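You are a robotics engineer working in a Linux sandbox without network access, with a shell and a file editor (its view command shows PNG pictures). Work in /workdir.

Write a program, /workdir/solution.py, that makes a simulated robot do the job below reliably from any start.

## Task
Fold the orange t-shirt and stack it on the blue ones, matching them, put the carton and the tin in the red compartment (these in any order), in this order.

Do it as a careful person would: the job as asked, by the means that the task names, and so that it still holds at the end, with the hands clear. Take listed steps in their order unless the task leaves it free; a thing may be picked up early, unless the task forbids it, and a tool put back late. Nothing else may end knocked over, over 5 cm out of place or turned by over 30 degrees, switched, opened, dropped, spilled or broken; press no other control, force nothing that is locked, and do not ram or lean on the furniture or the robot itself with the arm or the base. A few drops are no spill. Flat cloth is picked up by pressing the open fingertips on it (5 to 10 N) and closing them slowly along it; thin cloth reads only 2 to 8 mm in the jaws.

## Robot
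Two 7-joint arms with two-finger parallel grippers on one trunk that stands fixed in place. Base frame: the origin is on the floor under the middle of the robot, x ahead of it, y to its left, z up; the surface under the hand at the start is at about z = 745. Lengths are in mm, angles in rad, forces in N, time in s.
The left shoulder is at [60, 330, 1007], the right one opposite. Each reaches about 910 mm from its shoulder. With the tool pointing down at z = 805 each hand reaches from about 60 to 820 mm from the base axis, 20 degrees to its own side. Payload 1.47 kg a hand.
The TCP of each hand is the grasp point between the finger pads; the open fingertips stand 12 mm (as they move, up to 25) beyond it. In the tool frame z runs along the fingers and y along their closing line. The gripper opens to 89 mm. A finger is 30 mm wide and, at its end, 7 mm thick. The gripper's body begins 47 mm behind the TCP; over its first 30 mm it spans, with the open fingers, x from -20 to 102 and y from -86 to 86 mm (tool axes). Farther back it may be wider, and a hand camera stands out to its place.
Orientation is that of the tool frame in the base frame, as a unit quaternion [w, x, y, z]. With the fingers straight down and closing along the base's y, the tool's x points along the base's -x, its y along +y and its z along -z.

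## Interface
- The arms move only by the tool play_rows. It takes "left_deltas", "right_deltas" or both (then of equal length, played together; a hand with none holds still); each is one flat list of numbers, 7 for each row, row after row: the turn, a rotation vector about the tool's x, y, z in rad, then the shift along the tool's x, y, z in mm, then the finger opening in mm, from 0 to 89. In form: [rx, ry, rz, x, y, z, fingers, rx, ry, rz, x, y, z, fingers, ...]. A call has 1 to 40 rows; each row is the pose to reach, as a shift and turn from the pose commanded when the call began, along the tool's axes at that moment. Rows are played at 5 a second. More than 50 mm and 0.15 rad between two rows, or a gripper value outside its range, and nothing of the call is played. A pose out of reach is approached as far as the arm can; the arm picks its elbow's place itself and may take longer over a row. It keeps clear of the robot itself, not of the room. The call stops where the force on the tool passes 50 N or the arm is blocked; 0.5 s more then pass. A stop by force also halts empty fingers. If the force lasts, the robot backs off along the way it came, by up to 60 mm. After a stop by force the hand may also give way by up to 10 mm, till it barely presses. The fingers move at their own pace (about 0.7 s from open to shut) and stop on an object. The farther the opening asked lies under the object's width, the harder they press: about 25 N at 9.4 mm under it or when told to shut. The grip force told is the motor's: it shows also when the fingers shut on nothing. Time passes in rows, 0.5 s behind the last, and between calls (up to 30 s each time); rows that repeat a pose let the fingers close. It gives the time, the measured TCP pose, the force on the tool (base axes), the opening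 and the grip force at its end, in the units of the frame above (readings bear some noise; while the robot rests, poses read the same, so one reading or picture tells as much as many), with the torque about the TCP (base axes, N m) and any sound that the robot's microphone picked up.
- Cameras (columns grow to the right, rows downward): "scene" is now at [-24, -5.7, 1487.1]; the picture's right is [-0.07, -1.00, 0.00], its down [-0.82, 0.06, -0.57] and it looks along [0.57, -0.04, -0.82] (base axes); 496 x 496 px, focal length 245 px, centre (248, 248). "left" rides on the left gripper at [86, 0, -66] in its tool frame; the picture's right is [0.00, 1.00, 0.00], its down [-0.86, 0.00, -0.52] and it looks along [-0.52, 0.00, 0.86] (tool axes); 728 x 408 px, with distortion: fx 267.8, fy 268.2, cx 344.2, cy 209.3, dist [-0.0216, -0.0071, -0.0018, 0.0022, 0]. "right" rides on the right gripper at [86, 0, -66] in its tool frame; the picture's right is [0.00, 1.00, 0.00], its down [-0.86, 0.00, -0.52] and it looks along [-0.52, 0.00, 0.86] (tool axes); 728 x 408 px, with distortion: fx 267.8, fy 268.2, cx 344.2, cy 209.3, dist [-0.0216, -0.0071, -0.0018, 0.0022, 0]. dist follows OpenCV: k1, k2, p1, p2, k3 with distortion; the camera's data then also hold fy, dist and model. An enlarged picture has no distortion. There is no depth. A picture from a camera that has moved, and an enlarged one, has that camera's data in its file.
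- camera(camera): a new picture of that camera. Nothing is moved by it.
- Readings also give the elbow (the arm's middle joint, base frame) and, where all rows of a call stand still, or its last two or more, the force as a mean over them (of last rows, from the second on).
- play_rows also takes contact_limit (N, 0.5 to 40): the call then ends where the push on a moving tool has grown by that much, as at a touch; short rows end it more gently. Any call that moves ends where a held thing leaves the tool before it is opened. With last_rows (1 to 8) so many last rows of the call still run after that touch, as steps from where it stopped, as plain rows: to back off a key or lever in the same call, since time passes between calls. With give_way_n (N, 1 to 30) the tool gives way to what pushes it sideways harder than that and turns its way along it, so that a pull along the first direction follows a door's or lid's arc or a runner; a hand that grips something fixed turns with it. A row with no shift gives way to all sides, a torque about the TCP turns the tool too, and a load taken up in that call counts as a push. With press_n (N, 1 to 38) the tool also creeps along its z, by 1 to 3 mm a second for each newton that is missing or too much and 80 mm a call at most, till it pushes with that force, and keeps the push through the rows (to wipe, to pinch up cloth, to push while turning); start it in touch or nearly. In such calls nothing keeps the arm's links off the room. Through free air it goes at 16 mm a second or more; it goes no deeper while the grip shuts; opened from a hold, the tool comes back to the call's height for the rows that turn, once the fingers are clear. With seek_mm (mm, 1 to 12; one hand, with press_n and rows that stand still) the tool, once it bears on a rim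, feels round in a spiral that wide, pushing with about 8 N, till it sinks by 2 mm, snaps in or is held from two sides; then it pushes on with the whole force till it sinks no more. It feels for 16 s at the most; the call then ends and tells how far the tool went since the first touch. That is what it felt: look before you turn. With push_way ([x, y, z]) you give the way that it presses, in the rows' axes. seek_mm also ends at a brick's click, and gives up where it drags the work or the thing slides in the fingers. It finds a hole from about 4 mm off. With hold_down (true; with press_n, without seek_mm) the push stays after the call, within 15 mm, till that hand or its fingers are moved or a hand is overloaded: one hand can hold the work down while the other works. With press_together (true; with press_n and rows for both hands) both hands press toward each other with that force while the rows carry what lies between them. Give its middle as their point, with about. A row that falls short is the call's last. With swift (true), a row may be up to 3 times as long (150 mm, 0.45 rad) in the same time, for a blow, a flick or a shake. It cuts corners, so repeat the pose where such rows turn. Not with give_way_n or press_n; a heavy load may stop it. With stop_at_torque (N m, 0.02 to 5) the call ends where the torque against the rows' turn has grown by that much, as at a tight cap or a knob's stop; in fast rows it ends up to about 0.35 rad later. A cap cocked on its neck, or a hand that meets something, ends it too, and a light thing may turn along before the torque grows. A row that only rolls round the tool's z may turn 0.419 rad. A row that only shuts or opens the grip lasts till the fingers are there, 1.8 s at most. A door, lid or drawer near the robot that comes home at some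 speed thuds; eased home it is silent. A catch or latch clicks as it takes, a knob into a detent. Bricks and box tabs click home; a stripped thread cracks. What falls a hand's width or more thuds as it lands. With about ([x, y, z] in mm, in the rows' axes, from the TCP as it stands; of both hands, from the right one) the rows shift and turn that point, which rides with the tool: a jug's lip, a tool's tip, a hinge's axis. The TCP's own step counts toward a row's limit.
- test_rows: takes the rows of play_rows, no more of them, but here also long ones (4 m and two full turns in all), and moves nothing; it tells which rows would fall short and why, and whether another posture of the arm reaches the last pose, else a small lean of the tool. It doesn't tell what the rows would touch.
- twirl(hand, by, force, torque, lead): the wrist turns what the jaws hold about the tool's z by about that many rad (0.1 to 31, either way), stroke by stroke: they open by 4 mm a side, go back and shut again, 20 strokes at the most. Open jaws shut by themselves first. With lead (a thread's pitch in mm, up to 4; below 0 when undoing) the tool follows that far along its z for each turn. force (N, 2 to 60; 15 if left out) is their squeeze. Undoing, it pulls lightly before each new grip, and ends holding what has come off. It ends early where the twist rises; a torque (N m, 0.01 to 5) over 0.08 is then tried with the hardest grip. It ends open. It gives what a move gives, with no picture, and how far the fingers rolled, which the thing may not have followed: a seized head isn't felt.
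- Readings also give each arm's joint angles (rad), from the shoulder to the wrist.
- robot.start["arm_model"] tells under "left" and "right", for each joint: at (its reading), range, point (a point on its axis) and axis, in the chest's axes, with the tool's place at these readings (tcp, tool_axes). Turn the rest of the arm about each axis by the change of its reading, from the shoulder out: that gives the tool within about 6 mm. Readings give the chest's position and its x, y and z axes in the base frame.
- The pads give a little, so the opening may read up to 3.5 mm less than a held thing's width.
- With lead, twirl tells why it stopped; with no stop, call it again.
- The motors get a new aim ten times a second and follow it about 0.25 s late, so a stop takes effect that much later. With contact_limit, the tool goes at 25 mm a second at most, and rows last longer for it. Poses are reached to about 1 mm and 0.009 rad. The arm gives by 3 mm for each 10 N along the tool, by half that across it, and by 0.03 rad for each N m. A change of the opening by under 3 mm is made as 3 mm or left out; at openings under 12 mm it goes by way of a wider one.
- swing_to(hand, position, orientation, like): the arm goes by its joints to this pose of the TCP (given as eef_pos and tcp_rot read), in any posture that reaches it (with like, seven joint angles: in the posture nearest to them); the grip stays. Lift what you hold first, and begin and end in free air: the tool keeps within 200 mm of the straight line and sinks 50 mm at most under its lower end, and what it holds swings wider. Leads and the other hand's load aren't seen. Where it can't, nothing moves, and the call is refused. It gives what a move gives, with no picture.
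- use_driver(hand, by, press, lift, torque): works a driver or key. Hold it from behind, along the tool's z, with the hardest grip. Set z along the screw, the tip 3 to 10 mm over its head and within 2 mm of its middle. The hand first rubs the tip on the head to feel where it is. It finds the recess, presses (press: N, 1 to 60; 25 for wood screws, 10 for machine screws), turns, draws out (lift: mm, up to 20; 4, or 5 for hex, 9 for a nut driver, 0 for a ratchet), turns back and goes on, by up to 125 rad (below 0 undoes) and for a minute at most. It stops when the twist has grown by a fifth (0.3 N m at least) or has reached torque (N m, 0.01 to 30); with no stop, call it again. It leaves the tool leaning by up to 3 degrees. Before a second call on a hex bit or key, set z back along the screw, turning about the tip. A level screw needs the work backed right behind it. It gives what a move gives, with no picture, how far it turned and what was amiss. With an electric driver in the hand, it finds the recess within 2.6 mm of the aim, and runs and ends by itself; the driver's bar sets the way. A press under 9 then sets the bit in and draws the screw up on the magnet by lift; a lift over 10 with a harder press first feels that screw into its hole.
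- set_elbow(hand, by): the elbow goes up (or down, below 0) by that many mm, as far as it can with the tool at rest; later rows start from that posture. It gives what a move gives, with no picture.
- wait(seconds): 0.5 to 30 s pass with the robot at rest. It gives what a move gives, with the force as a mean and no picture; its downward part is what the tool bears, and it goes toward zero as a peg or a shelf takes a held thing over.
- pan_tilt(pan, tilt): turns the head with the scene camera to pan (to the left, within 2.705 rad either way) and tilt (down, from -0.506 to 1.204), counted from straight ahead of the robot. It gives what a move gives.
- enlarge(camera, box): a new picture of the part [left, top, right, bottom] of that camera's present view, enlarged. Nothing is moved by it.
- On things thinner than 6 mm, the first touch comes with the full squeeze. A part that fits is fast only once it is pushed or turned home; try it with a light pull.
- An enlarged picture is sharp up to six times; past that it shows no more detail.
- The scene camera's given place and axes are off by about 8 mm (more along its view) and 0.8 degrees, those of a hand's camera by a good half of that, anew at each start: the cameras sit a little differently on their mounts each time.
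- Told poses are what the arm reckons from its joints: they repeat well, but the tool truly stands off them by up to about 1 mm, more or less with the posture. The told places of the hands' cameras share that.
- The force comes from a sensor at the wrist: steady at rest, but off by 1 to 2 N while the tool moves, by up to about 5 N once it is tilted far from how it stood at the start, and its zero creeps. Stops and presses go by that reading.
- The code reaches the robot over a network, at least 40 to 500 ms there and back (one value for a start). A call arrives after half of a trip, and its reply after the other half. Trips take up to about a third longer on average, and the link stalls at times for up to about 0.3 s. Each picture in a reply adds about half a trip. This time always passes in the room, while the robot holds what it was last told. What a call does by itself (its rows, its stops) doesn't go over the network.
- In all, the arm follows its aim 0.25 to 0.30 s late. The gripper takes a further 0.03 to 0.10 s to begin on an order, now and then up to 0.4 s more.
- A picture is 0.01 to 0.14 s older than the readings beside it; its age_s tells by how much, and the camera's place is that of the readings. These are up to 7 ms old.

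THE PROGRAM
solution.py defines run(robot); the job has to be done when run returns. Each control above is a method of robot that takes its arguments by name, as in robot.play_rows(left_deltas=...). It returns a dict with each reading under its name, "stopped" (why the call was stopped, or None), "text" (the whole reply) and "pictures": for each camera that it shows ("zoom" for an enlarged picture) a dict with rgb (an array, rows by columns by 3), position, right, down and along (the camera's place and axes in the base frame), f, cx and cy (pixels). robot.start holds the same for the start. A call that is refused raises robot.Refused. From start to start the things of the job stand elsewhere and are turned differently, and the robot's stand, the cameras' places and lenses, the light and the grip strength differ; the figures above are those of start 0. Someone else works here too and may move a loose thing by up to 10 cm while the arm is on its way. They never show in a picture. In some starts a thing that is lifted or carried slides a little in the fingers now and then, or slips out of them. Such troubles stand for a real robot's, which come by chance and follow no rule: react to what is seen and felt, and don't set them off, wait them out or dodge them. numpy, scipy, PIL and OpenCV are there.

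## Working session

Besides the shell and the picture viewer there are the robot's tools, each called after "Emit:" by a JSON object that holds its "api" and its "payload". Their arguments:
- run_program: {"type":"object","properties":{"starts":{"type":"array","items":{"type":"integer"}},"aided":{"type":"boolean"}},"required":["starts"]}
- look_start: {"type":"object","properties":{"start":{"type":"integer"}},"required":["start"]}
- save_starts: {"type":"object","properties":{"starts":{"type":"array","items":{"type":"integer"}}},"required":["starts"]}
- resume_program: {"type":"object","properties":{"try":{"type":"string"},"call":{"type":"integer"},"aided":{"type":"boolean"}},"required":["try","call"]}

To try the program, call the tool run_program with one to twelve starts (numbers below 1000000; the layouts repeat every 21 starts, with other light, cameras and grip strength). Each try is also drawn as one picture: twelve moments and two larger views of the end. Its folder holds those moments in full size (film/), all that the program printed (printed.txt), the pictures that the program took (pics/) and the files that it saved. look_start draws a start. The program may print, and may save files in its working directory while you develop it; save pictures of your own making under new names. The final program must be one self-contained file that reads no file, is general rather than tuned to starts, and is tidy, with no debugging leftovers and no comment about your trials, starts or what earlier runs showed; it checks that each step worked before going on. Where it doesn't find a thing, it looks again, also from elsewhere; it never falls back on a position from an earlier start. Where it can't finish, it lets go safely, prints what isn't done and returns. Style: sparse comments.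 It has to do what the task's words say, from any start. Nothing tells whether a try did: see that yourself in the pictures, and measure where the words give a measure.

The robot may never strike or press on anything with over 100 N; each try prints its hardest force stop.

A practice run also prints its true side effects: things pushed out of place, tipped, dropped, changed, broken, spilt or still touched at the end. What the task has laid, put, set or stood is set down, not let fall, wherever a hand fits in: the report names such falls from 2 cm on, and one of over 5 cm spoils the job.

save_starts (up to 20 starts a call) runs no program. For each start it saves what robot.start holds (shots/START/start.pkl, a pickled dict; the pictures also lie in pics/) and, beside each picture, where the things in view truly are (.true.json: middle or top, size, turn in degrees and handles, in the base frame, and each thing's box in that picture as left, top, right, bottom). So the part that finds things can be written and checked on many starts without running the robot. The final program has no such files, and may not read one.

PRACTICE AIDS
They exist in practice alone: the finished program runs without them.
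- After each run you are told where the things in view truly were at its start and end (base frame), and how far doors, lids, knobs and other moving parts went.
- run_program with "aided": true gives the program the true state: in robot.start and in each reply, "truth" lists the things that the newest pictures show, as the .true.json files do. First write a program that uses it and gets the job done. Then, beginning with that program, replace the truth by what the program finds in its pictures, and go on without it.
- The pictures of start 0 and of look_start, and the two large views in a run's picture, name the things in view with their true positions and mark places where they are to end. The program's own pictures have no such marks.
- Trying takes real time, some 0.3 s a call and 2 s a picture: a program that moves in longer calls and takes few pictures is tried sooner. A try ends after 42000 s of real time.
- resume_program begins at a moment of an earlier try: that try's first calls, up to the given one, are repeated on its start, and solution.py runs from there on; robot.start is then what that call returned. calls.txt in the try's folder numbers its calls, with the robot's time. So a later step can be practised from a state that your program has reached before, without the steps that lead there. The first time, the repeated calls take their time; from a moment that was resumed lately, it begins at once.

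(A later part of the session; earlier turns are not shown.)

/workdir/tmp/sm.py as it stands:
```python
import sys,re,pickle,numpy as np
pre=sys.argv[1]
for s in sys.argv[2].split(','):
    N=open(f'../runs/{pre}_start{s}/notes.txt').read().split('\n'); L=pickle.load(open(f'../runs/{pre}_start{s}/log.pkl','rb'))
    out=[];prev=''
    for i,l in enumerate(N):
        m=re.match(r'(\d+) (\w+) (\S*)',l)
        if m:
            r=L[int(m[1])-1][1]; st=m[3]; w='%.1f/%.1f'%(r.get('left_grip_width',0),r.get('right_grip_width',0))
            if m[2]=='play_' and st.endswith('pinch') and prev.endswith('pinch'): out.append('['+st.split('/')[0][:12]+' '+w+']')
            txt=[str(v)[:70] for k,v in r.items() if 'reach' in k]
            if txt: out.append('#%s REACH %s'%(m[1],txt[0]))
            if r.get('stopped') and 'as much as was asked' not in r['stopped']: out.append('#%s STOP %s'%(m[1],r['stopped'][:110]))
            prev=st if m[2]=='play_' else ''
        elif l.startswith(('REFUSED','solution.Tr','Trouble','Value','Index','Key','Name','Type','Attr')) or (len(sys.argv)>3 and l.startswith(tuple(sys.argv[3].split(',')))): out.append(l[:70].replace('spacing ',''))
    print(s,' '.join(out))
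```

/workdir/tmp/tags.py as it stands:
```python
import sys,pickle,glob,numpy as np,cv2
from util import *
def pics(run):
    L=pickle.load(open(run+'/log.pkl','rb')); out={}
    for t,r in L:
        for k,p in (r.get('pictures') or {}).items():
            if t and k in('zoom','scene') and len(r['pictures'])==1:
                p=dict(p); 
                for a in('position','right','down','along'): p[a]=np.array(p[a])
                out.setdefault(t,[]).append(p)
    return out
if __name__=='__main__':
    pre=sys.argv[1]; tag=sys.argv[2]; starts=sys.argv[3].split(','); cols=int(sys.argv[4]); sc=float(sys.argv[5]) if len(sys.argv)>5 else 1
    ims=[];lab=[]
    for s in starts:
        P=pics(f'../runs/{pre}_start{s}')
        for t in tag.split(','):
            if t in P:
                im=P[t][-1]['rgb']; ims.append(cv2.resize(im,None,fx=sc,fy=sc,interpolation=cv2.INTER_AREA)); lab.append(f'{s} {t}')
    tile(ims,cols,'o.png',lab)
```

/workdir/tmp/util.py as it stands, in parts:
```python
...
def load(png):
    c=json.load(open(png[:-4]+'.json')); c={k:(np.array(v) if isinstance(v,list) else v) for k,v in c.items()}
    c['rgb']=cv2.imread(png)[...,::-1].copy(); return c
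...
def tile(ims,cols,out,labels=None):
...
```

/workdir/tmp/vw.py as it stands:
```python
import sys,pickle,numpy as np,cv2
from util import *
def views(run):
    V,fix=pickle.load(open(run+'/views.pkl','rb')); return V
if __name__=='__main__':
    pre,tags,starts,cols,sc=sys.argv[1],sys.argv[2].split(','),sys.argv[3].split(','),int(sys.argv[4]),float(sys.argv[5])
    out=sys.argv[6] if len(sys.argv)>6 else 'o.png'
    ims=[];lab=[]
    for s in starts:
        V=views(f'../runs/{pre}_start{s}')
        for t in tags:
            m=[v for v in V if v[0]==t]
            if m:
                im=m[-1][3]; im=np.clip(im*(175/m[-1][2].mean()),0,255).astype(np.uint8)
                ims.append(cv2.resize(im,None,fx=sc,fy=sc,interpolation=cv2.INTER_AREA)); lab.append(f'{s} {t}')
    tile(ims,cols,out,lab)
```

```bash
cd /workdir/tmp && cat > va.py <<'EOF'
import sys,pickle,numpy as np,cv2
from util import *
# all views (in order) with given tags, for starts
pre,tags,starts,cols,sc=sys.argv[1],sys.argv[2].split(','),sys.argv[3].split(','),int(sys.argv[4]),float(sys.argv[5])
out=sys.argv[6] if len(sys.argv)>6 else 'o.png'
ims=[];lab=[]
for s in starts:
    V=pickle.load(open(f'../runs/{pre}_start{s}/views.pkl','rb'))[0]
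    for v in V:
        if v[0] in tags:
            im=np.clip(v[3]*(175/v[2].mean()),0,255).astype(np.uint8)
            if im.shape[1]>900: im=im[100:-100,200:-200]; im=cv2.resize(im,None,fx=.66,fy=.66)
            ims.append(cv2.resize(im,None,fx=sc,fy=sc,interpolation=cv2.INTER_AREA)); lab.append(f'{s} {v[0]}')
tile(ims,cols,out,lab)
EOF
cat util.py; python vw.py 011 side2 0,1,2,3,5,6,7,8,14,18 5 0.6 o1.png; python vw.py 011 half 0,1,2,3,6,7,14 4 0.8 o2.png
python - <<'EOF'
import pickle,numpy as np
for s in (0,3,6,7):
    L=pickle.load(open(f'../runs/011_start{s}/log.pkl','rb'))
    for t,r in L:
        if t in('top','end','final','half','half2') and 'truth' in r:
            for th in r['truth']:
                if 'shirt' in str(th.get('name','')) : print(s,t,{k:v for k,v in th.items() if k!='box'})
EOF
```

```text
import sys,pickle,json,glob,numpy as np,cv2
def load(png):
    c=json.load(open(png[:-4]+'.json')); c={k:(np.array(v) if isinstance(v,list) else v) for k,v in c.items()}
    c['rgb']=cv2.imread(png)[...,::-1].copy(); return c
def proj(cam,P):
    d=np.asarray(P,float)-cam['position']; z=d@cam['along']; x=d@cam['right']/z; y=d@cam['down']/z
    if cam.get('dist') is not None:
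        k1,k2,p1,p2,k3=cam['dist']; r=x*x+y*y; s=1+r*(k1+r*(k2+r*k3)); x,y=x*s+2*p1*x*y+p2*(r+2*x*x),y*s+p1*(r+2*y*y)+2*p2*x*y
    return np.stack([cam['cx']+cam['f']*x,cam['cy']+cam.get('fy',cam['f'])*y],-1)
def rect(cam,c,hx=300,hy=300,z=748,s=1.0,grid=0):
    X,Y=np.meshgrid(c[0]+hx-np.arange(int(2*hx*s))/s,c[1]+hy-np.arange(int(2*hy*s))/s,indexing='ij')
    uv=proj(cam,np.stack([X,Y,0*X+z],-1)).astype(np.float32)
    im=cv2.remap(cam['rgb'],uv[...,0],uv[...,1],cv2.INTER_LINEAR)
    if grid:
        for x in range(-2000,2000,grid):
            r=int((c[0]+hx-x)*s); k=int((c[1]+hy-x)*s)
            if 0<=r<im.shape[0]: im[r,::3]=(0,255,255); cv2.putText(im,str(x),(0,r),0,.35,(0,0,0),1)
            if 0<=k<im.shape[1]: im[::3,k]=(0,255,255); cv2.putText(im,str(x),(k,10),0,.35,(0,0,0),1)
    return im
def tile(ims,cols,out,labels=None):
    rows=[]
    ims=[np.ascontiguousarray(i) for i in ims]
    for i,l in zip(ims,labels or []): cv2.putText(i,str(l),(4,24),0,0.55,(0,255,0),2)
    for r in range(0,len(ims),cols):
        h=max(i.shape[0] for i in ims[r:r+cols])
        rows.append(np.hstack([np.pad(i,((0,h-i.shape[0]),(0,2),(0,0))) for i in ims[r:r+cols]]))
    W=max(r.shape[1] for r in rows)
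    cv2.imwrite(out,np.vstack([np.pad(r,((0,2),(0,W-r.shape[1]),(0,0))) for r in rows])[...,::-1])
0 half {'name': 'orange t-shirt', 'centre': [506.0, 7.0, 758.0], 'corners': [[384.0, -53.0, 764.0], [576.0, -107.0, 767.0], [615.0, 89.0, 748.0], [443.0, 134.0, 753.0]], 'top_z': 789.0, 'own_corners': [[494.0, 106.0, 755.0], [574.0, 88.0, 754.0], [517.0, -36.0, 750.0], [542.0, 14.0, 750.0]], 'lies_open': 0.29, 'neck': [527.0, 116.0, 749.0]}
0 half {'name': 'folded blue t-shirt', 'centre': [382.0, -530.0, 781.0], 'size': [189.0, 229.0, 21.0], 'yaw': -86.0, 'tilt': 0, 'foot_top_z': [771.0, 792.0]}
0 half {'name': 'folded blue t-shirt', 'centre': [389.0, -528.0, 760.0], 'size': [189.0, 229.0, 21.0], 'yaw': -86.0, 'tilt': 0, 'foot_top_z': [748.0, 772.0]}
0 half2 {'name': 'orange t-shirt', 'centre': [506.0, 7.0, 758.0], 'corners': [[384.0, -53.0, 764.0], [576.0, -107.0, 767.0], [615.0, 89.0, 748.0], [443.0, 134.0, 753.0]], 'top_z': 789.0, 'own_corners': [[494.0, 106.0, 755.0], [574.0, 88.0, 754.0], [517.0, -36.0, 750.0], [542.0, 14.0, 750.0]], 'lies_open': 0.29, 'neck': [527.0, 116.0, 749.0]}
0 half2 {'name': 'folded blue t-shirt', 'centre': [437.0, -299.0, 781.0], 'size': [189.0, 229.0, 21.0], 'yaw': -87.0, 'tilt': 0, 'foot_top_z': [771.0, 792.0]}
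0 half2 {'name': 'folded blue t-shirt', 'centre': [444.0, -297.0, 760.0], 'size': [189.0, 229.0, 21.0], 'yaw': -87.0, 'tilt': 0, 'foot_top_z': [748.0, 772.0]}
0 top {'name': 'orange t-shirt', 'centre': [440.0, -294.0, 803.0], 'corners': [[343.0, -197.0, 802.0], [344.0, -396.0, 810.0], [546.0, -385.0, 795.0], [552.0, -199.0, 787.0]], 'top_z': 825.0, 'own_corners': [[544.0, -245.0, 801.0], [534.0, -333.0, 800.0], [429.0, -309.0, 797.0], [498.0, -299.0, 796.0]], 'lies_open': 0.31, 'neck': [540.0, -291.0, 798.0]}
0 top {'name': 'folded blue t-shirt', 'centre': [437.0, -299.0, 781.0], 'size': [189.0, 229.0, 21.0], 'yaw': -87.0, 'tilt': 0, 'foot_top_z': [771.0, 792.0]}
0 top {'name': 'folded blue t-shirt', 'centre': [444.0, -297.0, 760.0], 'size': [189.0, 229.0, 21.0], 'yaw': -87.0, 'tilt': 0, 'foot_top_z': [748.0, 772.0]}
0 end {'name': 'orange t-shirt', 'centre': [389.0, -526.0, 803.0], 'corners': [[292.0, -429.0, 802.0], [292.0, -629.0, 810.0], [494.0, -618.0, 795.0], [501.0, -432.0, 787.0]], 'top_z': 825.0, 'own_corners': [[493.0, -478.0, 801.0], [483.0, -566.0, 800.0], [377.0, -541.0, 797.0], [447.0, -531.0, 796.0]], 'lies_open': 0.32, 'neck': [489.0, -524.0, 798.0]}
0 end {'name': 'folded blue t-shirt', 'centre': [385.0, -532.0, 781.0], 'size': [189.0, 229.0, 21.0], 'yaw': -87.0, 'tilt': 0, 'foot_top_z': [771.0, 792.0]}
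0 end {'name': 'folded blue t-shirt', 'centre': [392.0, -530.0, 760.0], 'size': [189.0, 229.0, 21.0], 'yaw': -87.0, 'tilt': 0, 'foot_top_z': [748.0, 772.0]}
0 final {'name': 'orange t-shirt', 'centre': [389.0, -526.0, 803.0], 'corners': [[292.0, -429.0, 802.0], [292.0, -629.0, 810.0], [494.0, -618.0, 795.0], [501.0, -432.0, 787.0]], 'top_z': 825.0, 'own_corners': [[493.0, -478.0, 801.0], [483.0, -566.0, 800.0], [377.0, -541.0, 797.0], [447.0, -531.0, 796.0]], 'lies_open': 0.32, 'neck': [489.0, -524.0, 798.0]}
0 final {'name': 'folded blue t-shirt', 'centre': [385.0, -532.0, 781.0], 'size': [189.0, 229.0, 21.0], 'yaw': -87.0, 'tilt': 0, 'foot_top_z': [771.0, 792.0]}
0 final {'name': 'folded blue t-shirt', 'centre': [392.0, -530.0, 760.0], 'size': [189.0, 229.0, 21.0], 'yaw': -87.0, 'tilt': 0, 'foot_top_z': [748.0, 772.0]}
3 half {'name': 'orange t-shirt', 'centre': [496.0, 7.0, 759.0], 'corners': [[382.0, -53.0, 768.0], [569.0, -104.0, 764.0], [614.0, 86.0, 762.0], [436.0, 133.0, 755.0]], 'top_z': 786.0, 'own_corners': [[497.0, 106.0, 753.0], [562.0, 82.0, 757.0], [500.0, -12.0, 750.0], [507.0, 23.0, 766.0]], 'lies_open': 0.29, 'neck': [529.0, 117.0, 748.0]}
3 half {'name': 'folded blue t-shirt', 'centre': [386.0, -576.0, 781.0], 'size': [189.0, 229.0, 21.0], 'yaw': -94.0, 'tilt': 0, 'foot_top_z': [771.0, 792.0]}
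3 half {'name': 'folded blue t-shirt', 'centre': [391.0, -581.0, 760.0], 'size': [189.0, 229.0, 21.0], 'yaw': -94.0, 'tilt': 0, 'foot_top_z': [748.0, 772.0]}
3 half2 {'name': 'orange t-shirt', 'centre': [496.0, 7.0, 759.0], 'corners': [[382.0, -53.0, 768.0], [569.0, -104.0, 764.0], [614.0, 86.0, 762.0], [436.0, 133.0, 755.0]], 'top_z': 786.0, 'own_corners': [[497.0, 106.0, 753.0], [562.0, 82.0, 757.0], [500.0, -12.0, 750.0], [507.0, 23.0, 766.0]], 'lies_open': 0.29, 'neck': [529.0, 117.0, 748.0]}
3 half2 {'name': 'folded blue t-shirt', 'centre': [472.0, -298.0, 781.0], 'size': [189.0, 229.0, 21.0], 'yaw': -94.0, 'tilt': 0, 'foot_top_z': [771.0, 792.0]}
3 half2 {'name': 'folded blue t-shirt', 'centre': [476.0, -302.0, 760.0], 'size': [189.0, 229.0, 21.0], 'yaw': -94.0, 'tilt': 0, 'foot_top_z': [748.0, 772.0]}
3 top {'name': 'orange t-shirt', 'centre': [468.0, -297.0, 804.0], 'corners': [[370.0, -389.0, 810.0], [557.0, -405.0, 817.0], [590.0, -227.0, 795.0], [383.0, -193.0, 815.0]], 'top_z': 831.0, 'own_corners': [[568.0, -295.0, 800.0], [554.0, -355.0, 810.0], [474.0, -306.0, 796.0], [503.0, -308.0, 812.0]], 'lies_open': 0.3, 'neck': [570.0, -301.0, 803.0]}
3 top {'name': 'folded blue t-shirt', 'centre': [472.0, -298.0, 781.0], 'size': [189.0, 229.0, 21.0], 'yaw': -94.0, 'tilt': 0, 'foot_top_z': [771.0, 792.0]}
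3 top {'name': 'folded blue t-shirt', 'centre': [476.0, -302.0, 760.0], 'size': [189.0, 229.0, 21.0], 'yaw': -94.0, 'tilt': 0, 'foot_top_z': [748.0, 772.0]}
3 end {'name': 'orange t-shirt', 'centre': [386.0, -581.0, 804.0], 'corners': [[289.0, -674.0, 810.0], [476.0, -689.0, 817.0], [509.0, -512.0, 795.0], [302.0, -478.0, 815.0]], 'top_z': 831.0, 'own_corners': [[486.0, -579.0, 800.0], [473.0, -640.0, 810.0], [393.0, -591.0, 796.0], [421.0, -593.0, 812.0]], 'lies_open': 0.3, 'neck': [489.0, -585.0, 803.0]}
3 end {'name': 'folded blue t-shirt', 'centre': [390.0, -582.0, 781.0], 'size': [189.0, 229.0, 21.0], 'yaw': -94.0, 'tilt': 0, 'foot_top_z': [771.0, 792.0]}
3 end {'name': 'folded blue t-shirt', 'centre': [395.0, -587.0, 760.0], 'size': [189.0, 229.0, 21.0], 'yaw': -94.0, 'tilt': 0, 'foot_top_z': [748.0, 772.0]}
3 final {'name': 'orange t-shirt', 'centre': [386.0, -581.0, 804.0], 'corners': [[289.0, -674.0, 810.0], [476.0, -689.0, 817.0], [509.0, -512.0, 795.0], [302.0, -478.0, 815.0]], 'top_z': 831.0, 'own_corners': [[486.0, -579.0, 800.0], [473.0, -640.0, 810.0], [393.0, -591.0, 796.0], [421.0, -593.0, 812.0]], 'lies_open': 0.3, 'neck': [489.0, -585.0, 803.0]}
3 final {'name': 'folded blue t-shirt', 'centre': [390.0, -582.0, 781.0], 'size': [189.0, 229.0, 21.0], 'yaw': -94.0, 'tilt': 0, 'foot_top_z': [771.0, 792.0]}
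3 final {'name': 'folded blue t-shirt', 'centre': [395.0, -587.0, 760.0], 'size': [189.0, 229.0, 21.0], 'yaw': -94.0, 'tilt': 0, 'foot_top_z': [748.0, 772.0]}
6 half {'name': 'orange t-shirt', 'centre': [463.0, 9.0, 757.0], 'corners': [[344.0, -53.0, 756.0], [535.0, -102.0, 772.0], [570.0, 97.0, 752.0], [405.0, 139.0, 760.0]], 'top_z': 786.0, 'own_corners': [[462.0, 113.0, 758.0], [526.0, 95.0, 757.0], [451.0, -22.0, 756.0], [505.0, 17.0, 766.0]], 'lies_open': 0.28, 'neck': [495.0, 112.0, 755.0]}
6 half {'name': 'folded blue t-shirt', 'centre': [391.0, -475.0, 781.0], 'size': [189.0, 229.0, 21.0], 'yaw': -91.0, 'tilt': 0, 'foot_top_z': [771.0, 792.0]}
6 half {'name': 'folded blue t-shirt', 'centre': [396.0, -477.0, 760.0], 'size': [189.0, 229.0, 21.0], 'yaw': -91.0, 'tilt': 0, 'foot_top_z': [748.0, 772.0]}
6 half2 {'name': 'orange t-shirt', 'centre': [463.0, 9.0, 757.0], 'corners': [[344.0, -53.0, 756.0], [535.0, -102.0, 772.0], [570.0, 97.0, 752.0], [405.0, 139.0, 760.0]], 'top_z': 786.0, 'own_corners': [[462.0, 113.0, 758.0], [526.0, 95.0, 757.0], [451.0, -22.0, 756.0], [505.0, 17.0, 766.0]], 'lies_open': 0.28, 'neck': [495.0, 112.0, 755.0]}
6 half2 {'name': 'folded blue t-shirt', 'centre': [447.0, -288.0, 781.0], 'size': [189.0, 229.0, 21.0], 'yaw': -91.0, 'tilt': 0, 'foot_top_z': [771.0, 792.0]}
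6 half2 {'name': 'folded blue t-shirt', 'centre': [452.0, -290.0, 760.0], 'size': [189.0, 229.0, 21.0], 'yaw': -91.0, 'tilt': 0, 'foot_top_z': [748.0, 772.0]}
6 top {'name': 'orange t-shirt', 'centre': [447.0, -287.0, 803.0], 'corners': [[357.0, -186.0, 798.0], [353.0, -382.0, 799.0], [561.0, -374.0, 793.0], [557.0, -196.0, 799.0]], 'top_z': 827.0, 'own_corners': [[545.0, -276.0, 799.0], [561.0, -338.0, 804.0], [446.0, -286.0, 803.0], [482.0, -313.0, 810.0]], 'lies_open': 0.31, 'neck': [541.0, -289.0, 798.0]}
6 top {'name': 'folded blue t-shirt', 'centre': [447.0, -288.0, 781.0], 'size': [189.0, 229.0, 21.0], 'yaw': -91.0, 'tilt': 0, 'foot_top_z': [771.0, 792.0]}
6 top {'name': 'folded blue t-shirt', 'centre': [452.0, -290.0, 760.0], 'size': [189.0, 229.0, 21.0], 'yaw': -91.0, 'tilt': 0, 'foot_top_z': [748.0, 772.0]}
6 end {'name': 'orange t-shirt', 'centre': [396.0, -475.0, 803.0], 'corners': [[306.0, -374.0, 798.0], [303.0, -570.0, 799.0], [511.0, -561.0, 793.0], [506.0, -383.0, 799.0]], 'top_z': 827.0, 'own_corners': [[494.0, -463.0, 799.0], [511.0, -525.0, 804.0], [395.0, -473.0, 803.0], [431.0, -500.0, 810.0]], 'lies_open': 0.3, 'neck': [490.0, -476.0, 798.0]}
6 end {'name': 'folded blue t-shirt', 'centre': [396.0, -475.0, 781.0], 'size': [189.0, 229.0, 21.0], 'yaw': -91.0, 'tilt': 0, 'foot_top_z': [771.0, 792.0]}
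6 end {'name': 'folded blue t-shirt', 'centre': [401.0, -477.0, 760.0], 'size': [189.0, 229.0, 21.0], 'yaw': -91.0, 'tilt': 0, 'foot_top_z': [748.0, 772.0]}
6 final {'name': 'orange t-shirt', 'centre': [396.0, -475.0, 803.0], 'corners': [[306.0, -374.0, 798.0], [303.0, -570.0, 799.0], [511.0, -561.0, 793.0], [506.0, -383.0, 799.0]], 'top_z': 827.0, 'own_corners': [[494.0, -463.0, 799.0], [511.0, -525.0, 804.0], [395.0, -473.0, 803.0], [431.0, -500.0, 810.0]], 'lies_open': 0.3, 'neck': [490.0, -476.0, 798.0]}
6 final {'name': 'folded blue t-shirt', 'centre': [396.0, -475.0, 781.0], 'size': [189.0, 229.0, 21.0], 'yaw': -91.0, 'tilt': 0, 'foot_top_z': [771.0, 792.0]}
6 final {'name': 'folded blue t-shirt', 'centre': [401.0, -477.0, 760.0], 'size': [189.0, 229.0, 21.0], 'yaw': -91.0, 'tilt': 0, 'foot_top_z': [748.0, 772.0]}
7 half {'name': 'orange t-shirt', 'centre': [451.0, 67.0, 760.0], 'corners': [[338.0, 5.0, 772.0], [525.0, -28.0, 780.0], [554.0, 154.0, 770.0], [388.0, 191.0, 756.0]], 'top_z': 795.0, 'own_corners': [[452.0, 177.0, 760.0], [514.0, 146.0, 756.0], [477.0, 87.0, 753.0], [452.0, 26.0, 766.0]], 'lies_open': 0.27, 'neck': [467.0, 168.0, 756.0]}
7 half {'name': 'folded blue t-shirt', 'centre': [433.0, -423.0, 781.0], 'size': [189.0, 229.0, 21.0], 'yaw': -99.0, 'tilt': 0, 'foot_top_z': [771.0, 792.0]}
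7 half {'name': 'folded blue t-shirt', 'centre': [437.0, -432.0, 760.0], 'size': [189.0, 229.0, 21.0], 'yaw': -99.0, 'tilt': 0, 'foot_top_z': [748.0, 772.0]}
7 half2 {'name': 'orange t-shirt', 'centre': [451.0, 67.0, 760.0], 'corners': [[338.0, 5.0, 772.0], [525.0, -28.0, 780.0], [554.0, 154.0, 770.0], [388.0, 191.0, 756.0]], 'top_z': 795.0, 'own_corners': [[452.0, 177.0, 760.0], [514.0, 146.0, 756.0], [477.0, 87.0, 753.0], [452.0, 26.0, 766.0]], 'lies_open': 0.27, 'neck': [467.0, 168.0, 756.0]}
7 half2 {'name': 'folded blue t-shirt', 'centre': [475.0, -231.0, 781.0], 'size': [189.0, 229.0, 21.0], 'yaw': -99.0, 'tilt': 0, 'foot_top_z': [771.0, 792.0]}
7 half2 {'name': 'folded blue t-shirt', 'centre': [479.0, -239.0, 760.0], 'size': [189.0, 229.0, 21.0], 'yaw': -99.0, 'tilt': 0, 'foot_top_z': [748.0, 772.0]}
7 top {'name': 'orange t-shirt', 'centre': [470.0, -228.0, 805.0], 'corners': [[373.0, -304.0, 819.0], [548.0, -338.0, 817.0], [600.0, -170.0, 800.0], [408.0, -112.0, 811.0]], 'top_z': 832.0, 'own_corners': [[573.0, -242.0, 807.0], [558.0, -286.0, 802.0], [506.0, -247.0, 801.0], [447.0, -238.0, 814.0]], 'lies_open': 0.28, 'neck': [566.0, -234.0, 809.0]}
7 top {'name': 'folded blue t-shirt', 'centre': [475.0, -231.0, 781.0], 'size': [189.0, 229.0, 21.0], 'yaw': -99.0, 'tilt': 0, 'foot_top_z': [771.0, 792.0]}
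7 top {'name': 'folded blue t-shirt', 'centre': [479.0, -239.0, 760.0], 'size': [189.0, 229.0, 21.0], 'yaw': -99.0, 'tilt': 0, 'foot_top_z': [748.0, 772.0]}
```

View /workdir/tmp/o1.png

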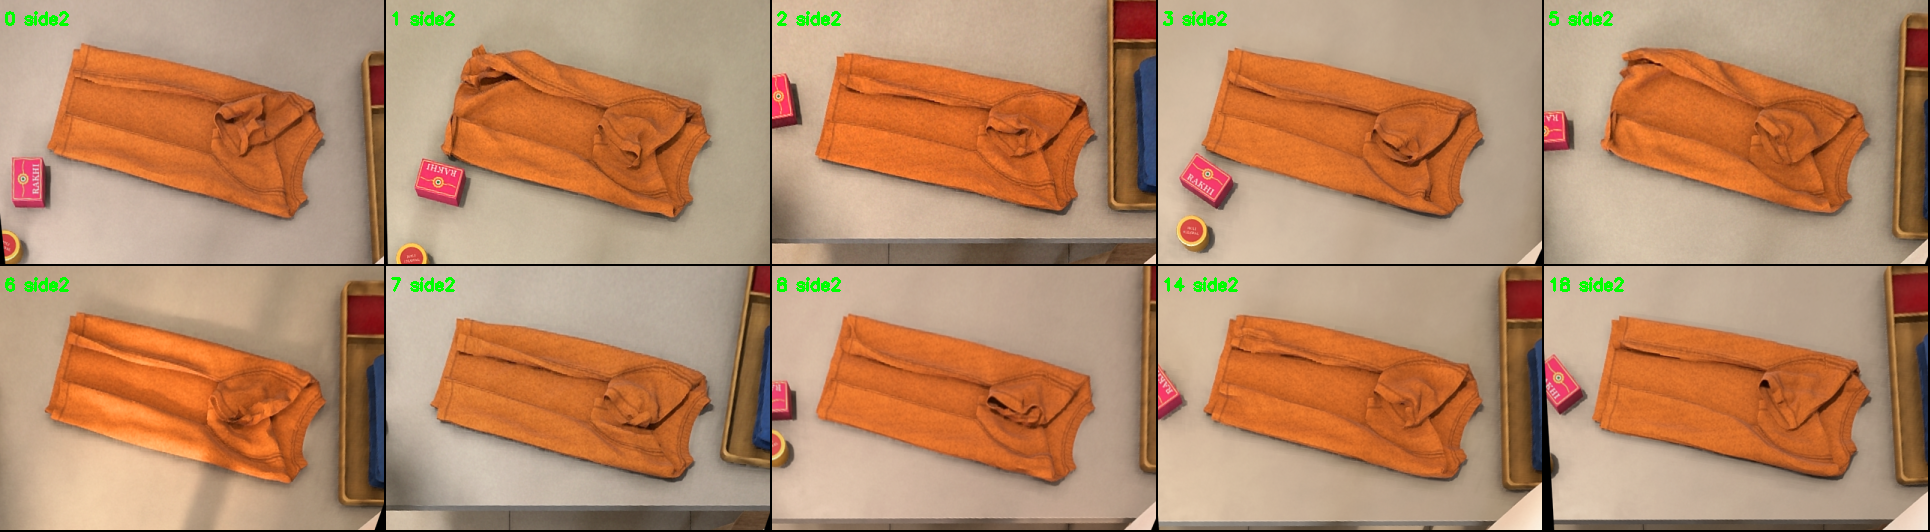

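View /workdir/tmp/o2.png

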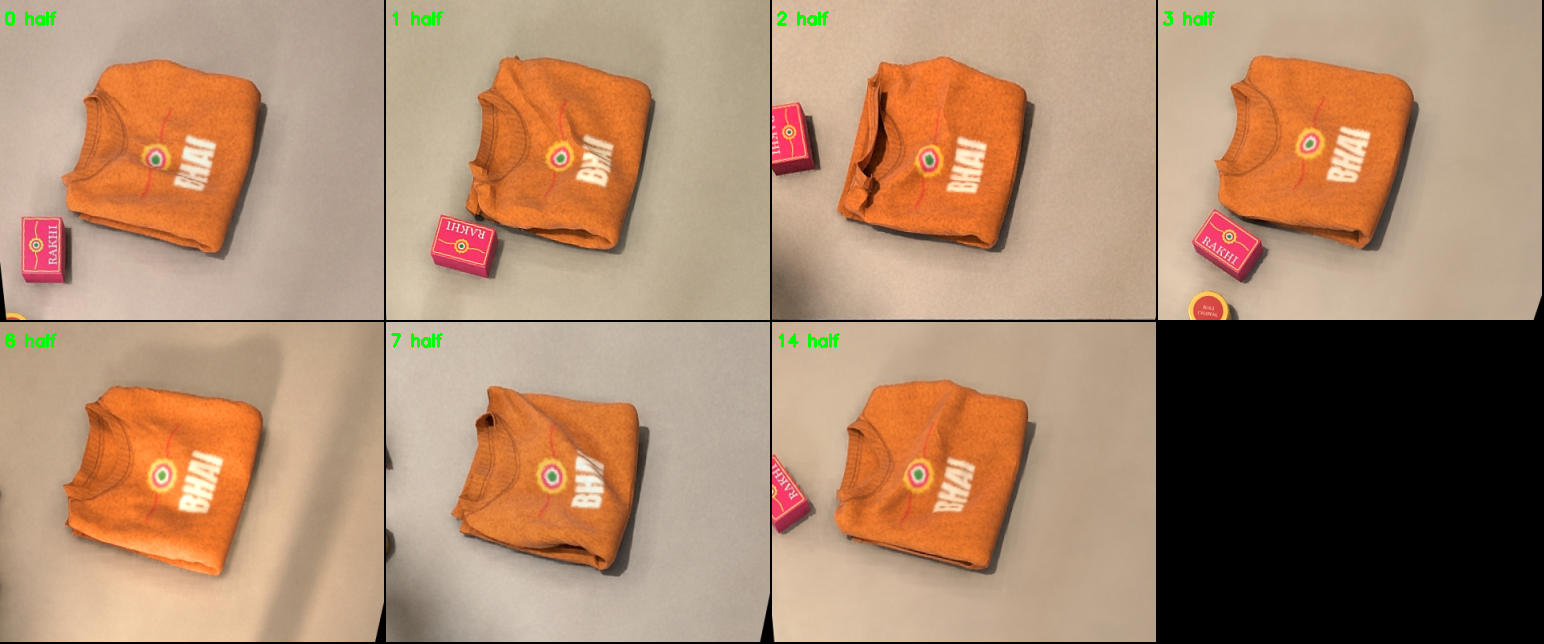

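```bash
cd /workdir/tmp && python va.py 011 laid,flat,shaken,side1 10,18,4,0 8 0.38 o1.png; python va.py 011 laid,flat,shaken 1,2,14,5,8 8 0.38 o2.png; python sm.py 011 10,18,4,0,5,8 flat,side,TROUBLE | cut -c1-1100
```

```text
10 [fold_and_sta 6.1/0.0] [fold_and_sta 3.8/8.0] [fold_and_sta 5.8/8.0] flat False 5.8 [ 20. -20.] [447. 445.] 28 86 0.065 flat False 5.7 [ 79. -79.] [371. 312.] -6 108 0.047 [fold_and_sta 1.6/7.0] [fold_and_sta 30.4/7.0] [fold_and_sta 38.7/7.0] [fold_and_sta 0.0/7.0] [fold_and_sta 38.7/7.0] [fold_and_sta 46.7/7.0] [fold_and_sta 1.6/7.0] TROUBLE the cloth could not be pinched up [fold_and_sta 8.0/8.0] [fold_and_sta 7.7/5.8] flat True 6.0 [ 166. -166.] [360. 425.] 151 243 0.056 flat True 5.1 [ 145. -145.] [436. 292.] 124 292 0.038 [fold_and_sta 3.2/1.9] flat False 8.3 [ 149. -149.] [313. 434.] -20 234 0.061 flat False 4.1 [ 137. -137.] [407. 279.] -81 279 0.024 [fold_and_sta 3.2/7.7] flat True 6.2 [ 161. -161.] [330. 391.] -79 223 0.071 flat True 5.1 [ 124. -124.] [416. 146.] -82 305 0.037 TROUBLE the t-shirt does not lie flat
18 [fold_and_sta 3.6/0.0] [fold_and_sta 3.6/8.7] [fold_and_sta 8.1/7.5] flat True 3.5 [ 150. -150.] [426. 430.] 154 160 0.013 [fold_and_sta 3.9/4.8] side False 2.9 [-2.  3.] 93 95 150 152 [438. 438. 440.] [166. 216. 242 [fold_and_sta 3.6/1.5] side False 3.2 [-2.  3.] 93 96 96 106 [441. 440. 439.] [106. 107. 108. TROUBLE forced [fold_and_sta 2.7/3.3] flat False 5.5 [ 91. -91.] [418. 421.] 99 166 0.091 flat False 3.1 [ 88. -88.] [421. 439.] 93 123 0.049 [fold_and_sta 3.9/2.7] flat True 5.7 [ 111. -111.] [350. 433.] 61 183 0.054 flat True 6.4 [ 125. -125.] [360. 227.] -98 187 0.039 [fold_and_sta 2.4/3.6] flat False 5.3 [ 150. -150.] [410. 396.] 102 227 0.032 flat False 5.3 [ 133. -133.] [397. 421.] 138 154 0.029 [fold_and_sta 2.4/6.9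] [fold_and_sta 30.3/6.9] [fold_and_sta 38.4/6.9] [fold_and_sta 3.3/6.9] flat True 7.0 [ 127. -127.] [443. 310.] 40 282 0.085 flat True 5.8 [ 138. -138.] [380. 217.] -102 293 0.037 TROUBLE the t-shirt does not lie flat
4 [fold_and_sta 3.2/0.0] [fold_and_sta 3.6/4.8] [fold_and_sta 3.6/5.2] flat True 3.1 [ 160. -160.] [385. 396.] 155 165 0.019 [fold_and_sta 3.6/4.0] side False 2.0 [0. 0.] 91 95 122 149 [393. 400. 411.] [153. 202. 240.  TROUBLE the first side is not folded neatly TROUBLE the hands would meet
0 [fold_and_sta 5.2/0.0] [fold_and_sta 3.6/6.0] [fold_and_sta 8.4/4.0] flat True 2.2 [ 160. -160.] [383. 408.] 155 162 0.018 flat True 5.8 [ 158. -158.] [392. 336.] 123 232 0.034 [fold_and_sta 3.6/4.0] flat False 5.8 [ 167. -167.] [368. 396.] 136 221 0.049 flat False 5.1 [ 152. -152.] [406. 390.] 151 162 0.023 [fold_and_sta 5.2/7.6] flat True 4.1 [ 142. -142.] [426. 438.] 152 160 0.018 [fold_and_sta 4.0/3.6] side False 2.1 [4. 1.] 93 96 149 153 [437. 439. 440.] [158. 212. 239.  [fold_and_sta 2.4/1.6] side False 1.8 [2. 2.] 92 95 94 107 [438. 438. 437.] [108. 110. 108. 1 [fold_and_sta 1.2/2.8] [fold_and_sta 30.4/2.8] [fold_and_sta 38.4/2.8] [fold_and_sta 3.2/2.8] [fold_and_sta 7.6/7.6] REFUSED swing_to it found no way there; nothing moved #163 REACH row 19 (row 19: the arm would meet the other arm; short by 10.0 mm and
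5 [fold_and_sta 3.2/0.0] [fold_and_sta 3.6/8.0] [fold_and_sta 4.8/6.4] flat True 3.7 [ 158. -158.] [413. 416.] 155 161 0.024 [fold_and_sta 6.8/4.4] side False 1.8 [0. 0.] 92 94 138 152 [420. 422. 426.] [162. 213. 239.  [fold_and_sta 0.4/2.4] [fold_and_sta 22.4/2.4] [fold_and_sta 30.4/2.4] [fold_and_sta 2.4/2.4] side False 2.0 [-1.  0.] 92 95 95 110 [425. 427. 424.] [101. 103. 103. [fold_and_sta 0.0/2.8] [fold_and_sta 30.0/2.8] [fold_and_sta 38.0/2.4] [fold_and_sta 0.0/2.4] [fold_and_sta 38.0/2.4] [fold_and_sta 46.0/2.4] [fold_and_sta 1.6/2.4] TROUBLE the cloth could not be pinched up [fold_and_sta 6.4/2.0] flat False 5.3 [ 79. -79.] [433. 419.] 89 225 0.077 flat False 3.3 [ 115. -115.] [407. 431.] 111 126 0.045 [fold_and_sta 3.2/3.6] flat True 6.1 [ 119. -119.] [386. 433.] 98 175 0.041 flat True 5.9 [ 102. -102.] [373. 264.] -25 210 0.056 [fold_and_sta 2.4/3.6] flat False 5.2 [ 129. -129.] [427. 308.] 42 191 0.077 flat False 4.8 [ 132. -132.] [443. 352.] 86 204 0.051 [fold_and_sta 6.0/2.4] [fold_and_sta 6.0/31.2] [fold_and_sta 6.0/39.2] [fold_and_sta 6.0/4.0] flat True 6.9 [ 138. -13
8 [fold_and_sta 3.2/0.0] [fold_and_sta 3.6/6.1] [fold_and_sta 8.0/3.6] flat True 3.6 [ 150. -150.] [427. 429.] 155 163 0.01 [fold_and_sta 3.6/4.4] side False 1.9 [3. 3.] 91 96 155 160 [440. 443. 446.] [162. 209. 237.  [fold_and_sta 2.9/2.5] side False 2.0 [6. 3.] 92 96 88 95 [441. 443. 443.] [94. 95. 96. 95. 9 [fold_and_sta 0.8/3.6] [fold_and_sta 30.0/3.6] [fold_and_sta 38.0/3.6] [fold_and_sta 0.0/3.6] [fold_and_sta 38.0/3.6] [fold_and_sta 46.0/3.6] [fold_and_sta 0.0/3.6] TROUBLE the cloth could not be pinched up [fold_and_sta 2.1/7.6] #97 REACH row 8 (row 8: the arm would meet the other arm; short by 36.0 mm and 0 flat False 5.3 [ 79. -79.] [411. 431.] 83 173 0.067 flat False 4.2 [ 104. -104.]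 [440. 416.] 108 132 0.034 [fold_and_sta 2.9/4.0] flat True 4.8 [ 115. -115.] [404. 430.] 89 141 0.031 flat True 5.3 [ 126. -126.] [358. 432.] 92 150 0.043 [fold_and_sta 3.2/8.7] flat False 5.0 [ 143. -143.] [404. 361.] 103 227 0.042 flat False 5.6 [ 94. -94.] [410. 282.] 3 215 0.019 [fold_and_sta 3.2/3.6] flat True 6.1 [ 116. -116.] [389. 336.] 19 178 0.095 flat True 5.7 [ 134. -134.] [340. 26
```

View /workdir/tmp/o1.png

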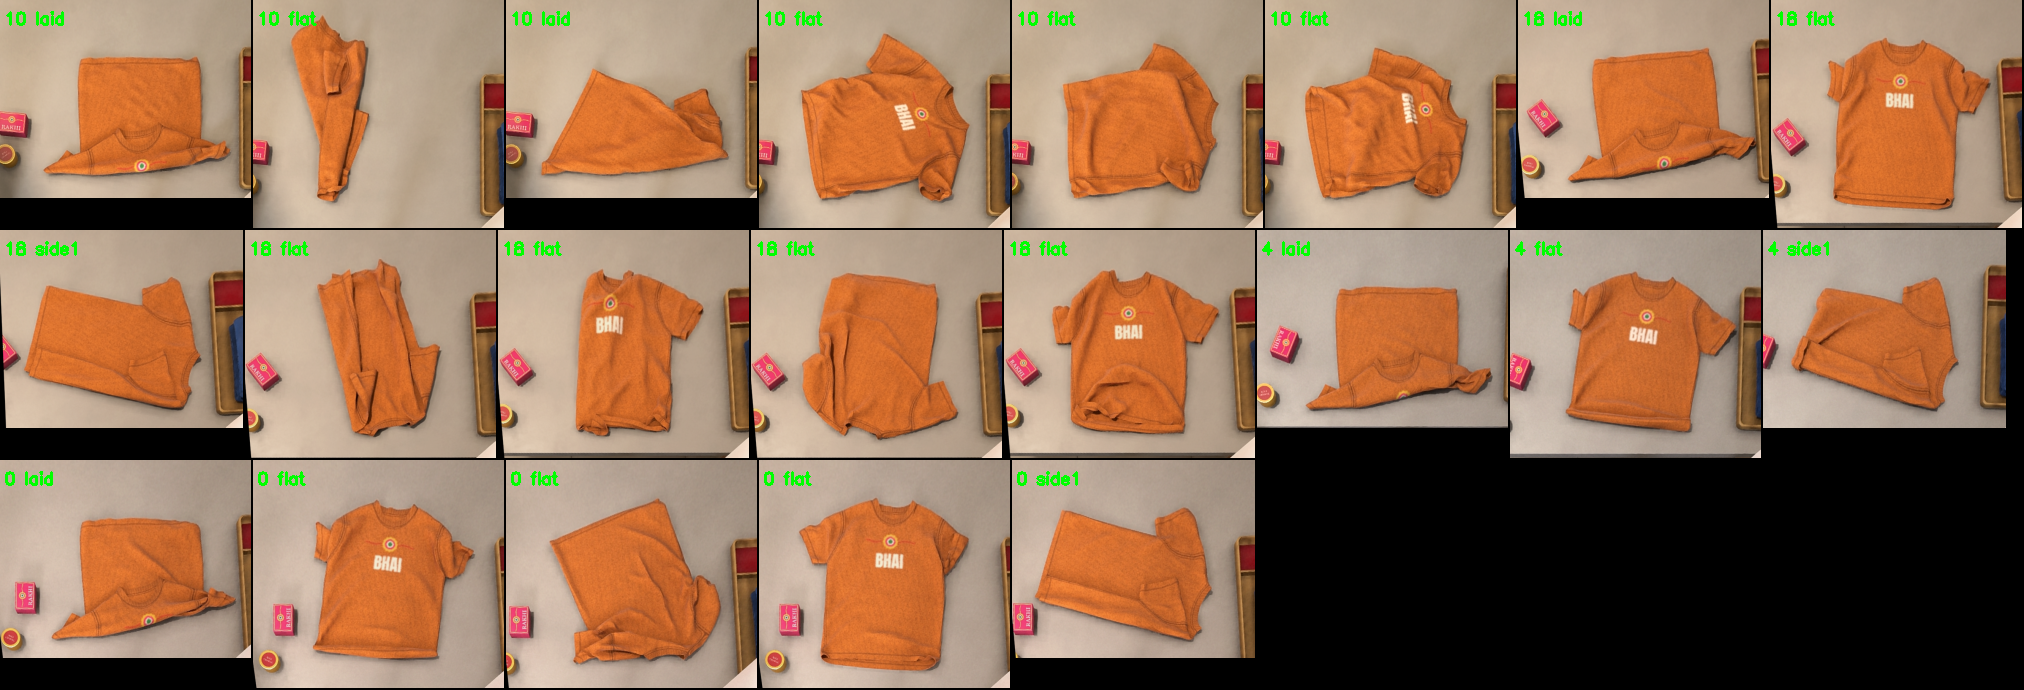

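View /workdir/tmp/o2.png

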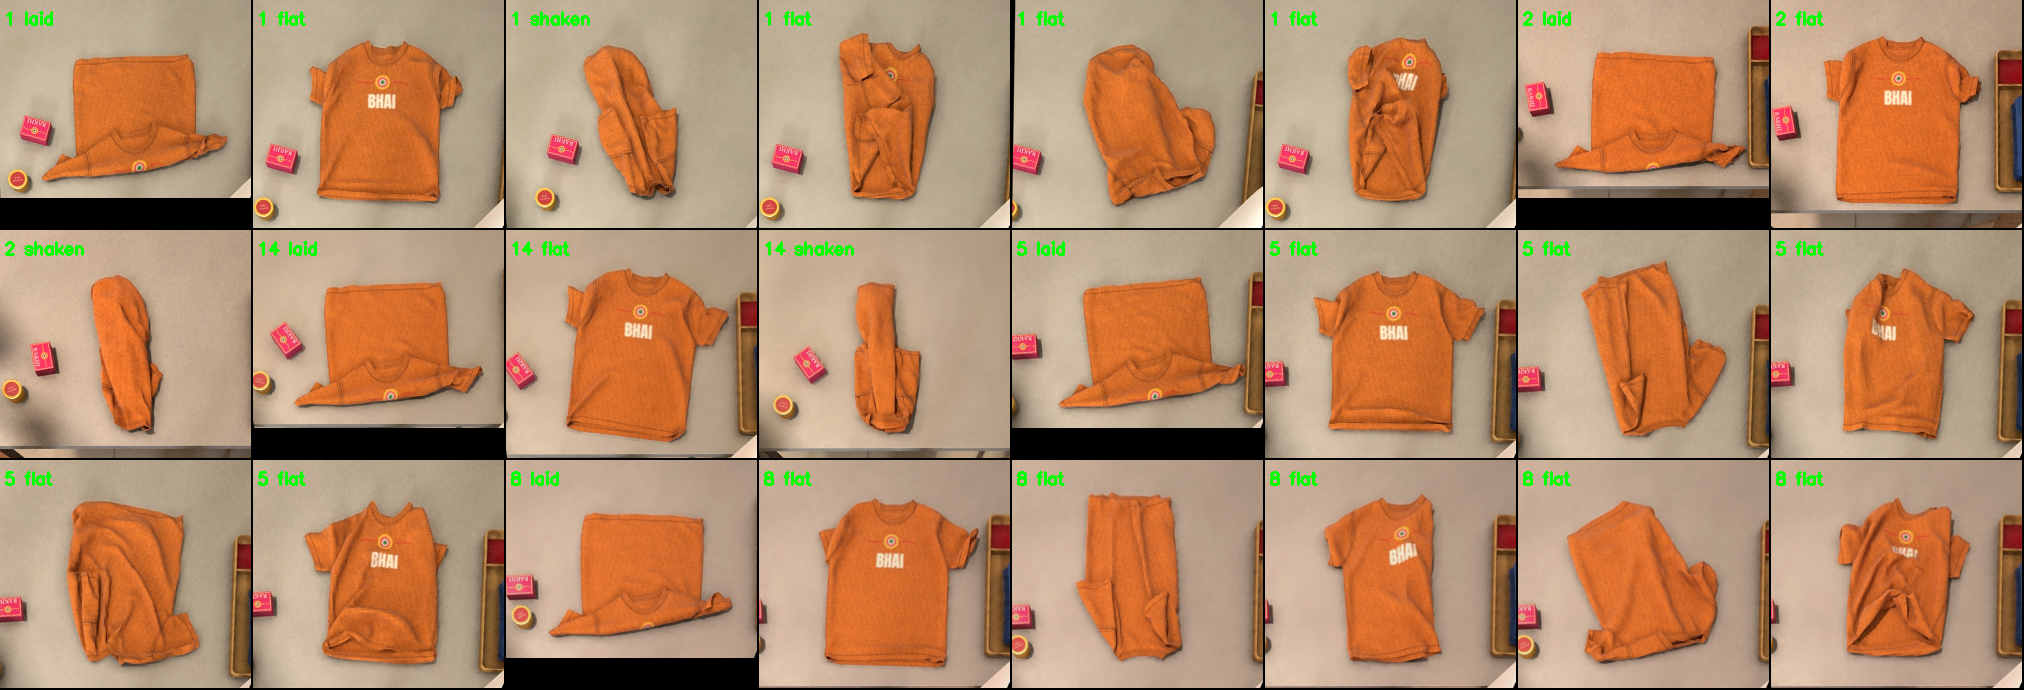

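```bash
cd /workdir && grep -n "" runs/011_start10/notes.txt | sed -n 44,66p | cut -c1-260; grep -l "left the tool" runs/*/notes.txt; grep -h "left the tool" runs/*/notes.txt | cut -c1-220 | head -20; cd tmp; python tags.py 011 hang2 10,0,4,1 4 0.6
```

```text
44:41 enlar fold_and_stack/spread/hang_by_tips/hang_and_lay/note/enlarge hang1 t 85.2 real 1390 ('l', [614, 201, 1110], [0.0, -2.2, -0.5], 3.8) ('r', [661, -264, 1109], [-0.6, 2.2, -1.0], 7.7)   
45:42 play_ fold_and_stack/spread/hang_by_tips/hang_and_lay/carry  t 89.3 real 1522 ('l', [288, 162, 781], [0.3, -0.9, -0.5], 3.8) ('r', [335, -293, 782], [-0.3, 0.8, -0.3], 7.7)   
46:43 play_ fold_and_stack/spread/hang_by_tips/hang_and_lay/let_go  t 92.5 real 1616 ('l', [272, 158, 940], [-0.5, 0.3, -0.5], 35.8) ('r', [327, -292, 942], [-0.7, -0.3, 0.1], 35.5)   
47:44 swing fold_and_stack/spread/hang_by_tips/see_shirt/look/park/swing  t 96.8 real 1629 ('l', [540, 561, 1010], [-0.3, -0.1, 0.0], 35.8) ('r', [328, -292, 942], [-0.7, -0.2, 0.0], 35.5)   
48:45 swing fold_and_stack/spread/hang_by_tips/see_shirt/look/park/swing  t 100.1 real 1637 ('l', [540, 560, 1010], [0.3, -0.2, -0.1], 35.8) ('r', [540, -535, 1010], [-0.2, 0.0, -0.2], 35.5)   
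49:46 enlar fold_and_stack/spread/hang_by_tips/see_shirt/look/enlarge laid t 100.1 real 1639 ('l', [540, 560, 1010], [0.3, -0.2, -0.1], 35.8) ('r', [540, -535, 1010], [-0.2, 0.0, -0.2], 35.5)   
50:47 enlar fold_and_stack/spread/hang_by_end/choose_site/see_things/look/enlarge small t 100.1 real 1641 ('l', [540, 560, 1010], [0.3, -0.2, -0.1], 35.8) ('r', [540, -535, 1010], [-0.2, 0.0, -0.2], 35.5)   
51:site 785 0 294 -80
52:48 swing fold_and_stack/spread/hang_by_end/take/pinch/swing  t 105.5 real 1653 ('l', [572, 44, 940], [-0.4, 0.0, 0.2], 35.8) ('r', [540, -535, 1010], [-0.4, -0.3, 0.1], 35.5)   
53:49 swing fold_and_stack/spread/hang_by_end/take/pinch/swing  t 109.0 real 1661 ('l', [573, 45, 940], [-0.3, 0.1, 0.3], 35.8) ('r', [567, -212, 939], [-0.2, -0.4, -0.1], 35.5)   
54:50 play_ fold_and_stack/spread/hang_by_end/take/pinch  t 111.0 real 1675 ('l', [572, 45, 778], [0.0, -0.1, -0.1], 30.7) ('r', [567, -213, 777], [0.1, 0.3, 0.4], 30.4)   
55:51 play_ fold_and_stack/spread/hang_by_end/take/pinch  t 119.0 real 1904 ('l', [573, 44, 772], [-1.8, 0.0, 7.3], 5.8) ('r', [568, -213, 772], [-1.8, -0.6, 6.9], 8.0)   
56:52 play_ fold_and_stack/spread/hang_by_end/hang_and_lay/carry  t 124.2 real 2017 ('l', [735, 56, 1195], [-0.1, -0.2, -0.5], 2.6) ('r', [737, -210, 1199], [-0.4, -0.3, 0.4], 7.7)   
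57:53 play_ fold_and_stack/spread/hang_by_end/hang_and_lay  t 126.2 real 2053 ('l', [736, 70, 1196], [-0.5, 0.1, -0.8], 2.6) ('r', [738, -224, 1198], [-0.8, -0.4, 0.6], 0.0)  stopped in row 5 (right hand): the force on the tool changed by as much as was asked;
58:spacing hang2 256 280
59:54 enlar fold_and_stack/spread/hang_by_end/hang_and_lay/note/enlarge hang2 t 126.2 real 2059 ('l', [736, 70, 1196], [-0.5, 0.1, -0.8], 2.6) ('r', [738, -224, 1198], [-0.8, -0.4, 0.6], 0.0)   
60:55 play_ fold_and_stack/spread/hang_by_end/hang_and_lay/carry  t 131.1 real 2164 ('l', [309, 56, 781], [0.6, 0.2, 0.7], 2.6) ('r', [306, -218, 783], [-0.1, -0.3, 0.1], 0.0)   
61:56 play_ fold_and_stack/spread/hang_by_end/hang_and_lay/let_go  t 134.3 real 2230 ('l', [309, 57, 940], [0.1, -0.2, -0.3], 30.4) ('r', [308, -218, 942], [-0.3, -0.3, -0.1], 30.7)   
62:57 swing fold_and_stack/spread/hang_by_end/see_shirt/look/park/swing  t 138.6 real 2241 ('l', [540, 560, 1010], [0.1, -0.2, 0.4], 30.4) ('r', [308, -218, 942], [0.2, -0.1, -0.1], 30.7)   
63:58 swing fold_and_stack/spread/hang_by_end/see_shirt/look/park/swing  t 142.1 real 2252 ('l', [540, 560, 1010], [-0.1, 0.1, 0.2], 30.4) ('r', [540, -535, 1010], [-0.1, -0.4, 0.3], 30.7)   
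64:59 enlar fold_and_stack/spread/hang_by_end/see_shirt/look/enlarge flat t 142.1 real 2253 ('l', [540, 560, 1010], [-0.1, 0.1, 0.2], 30.4) ('r', [540, -535, 1010], [-0.1, -0.4, 0.3], 30.7)   
65:flat False 5.8 [ 20. -20.] [447. 445.] 28 86 0.065
66:flat False 5.7 [ 79. -79.] [371. 312.] -6 108 0.047
runs/007_start0/notes.txt
runs/007_start19/notes.txt
runs/010_start7/notes.txt
up t 70.6 real 132 ('l', [379, 444, 1020], [0.0, -0.4, 0.4], 88.8) ('r', [481, -79, 810], [0.2, -0.3, -0.3], 49.6)  stopped in row 2 (right hand): the held thing left the tool; the commanded pose is now the measured one
over t 72.3 real 135 ('l', [379, 444, 1020], [0.1, -0.1, 0.2], 88.8) ('r', [521, -311, 846], [0.2, 0.2, 0.3], 47.6)  stopped in row 6 (right hand): the held thing left the tool; the commanded pose is now the measured one
grip t 55.8 real 113 ('l', [339, 67, 774], [-0.4, -0.1, 4.1], 41.1) ('r', [380, -654, 1020], [-0.1, 0.1, 0.0], 88.9)  stopped in row 1 (left hand): the held thing left the tool; the commanded pose is now the measured one
58 play_ first_side/hang_and_lay/follow  t 150.5 real 2267 ('l', [733, 94, 1119], [0.4, 0.3, 0.0], 0.0) ('r', [659, -286, 1118], [0.1, -0.3, -0.8], 3.1)  stopped in row 29 (left hand): the held thing left the tool; the c
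```

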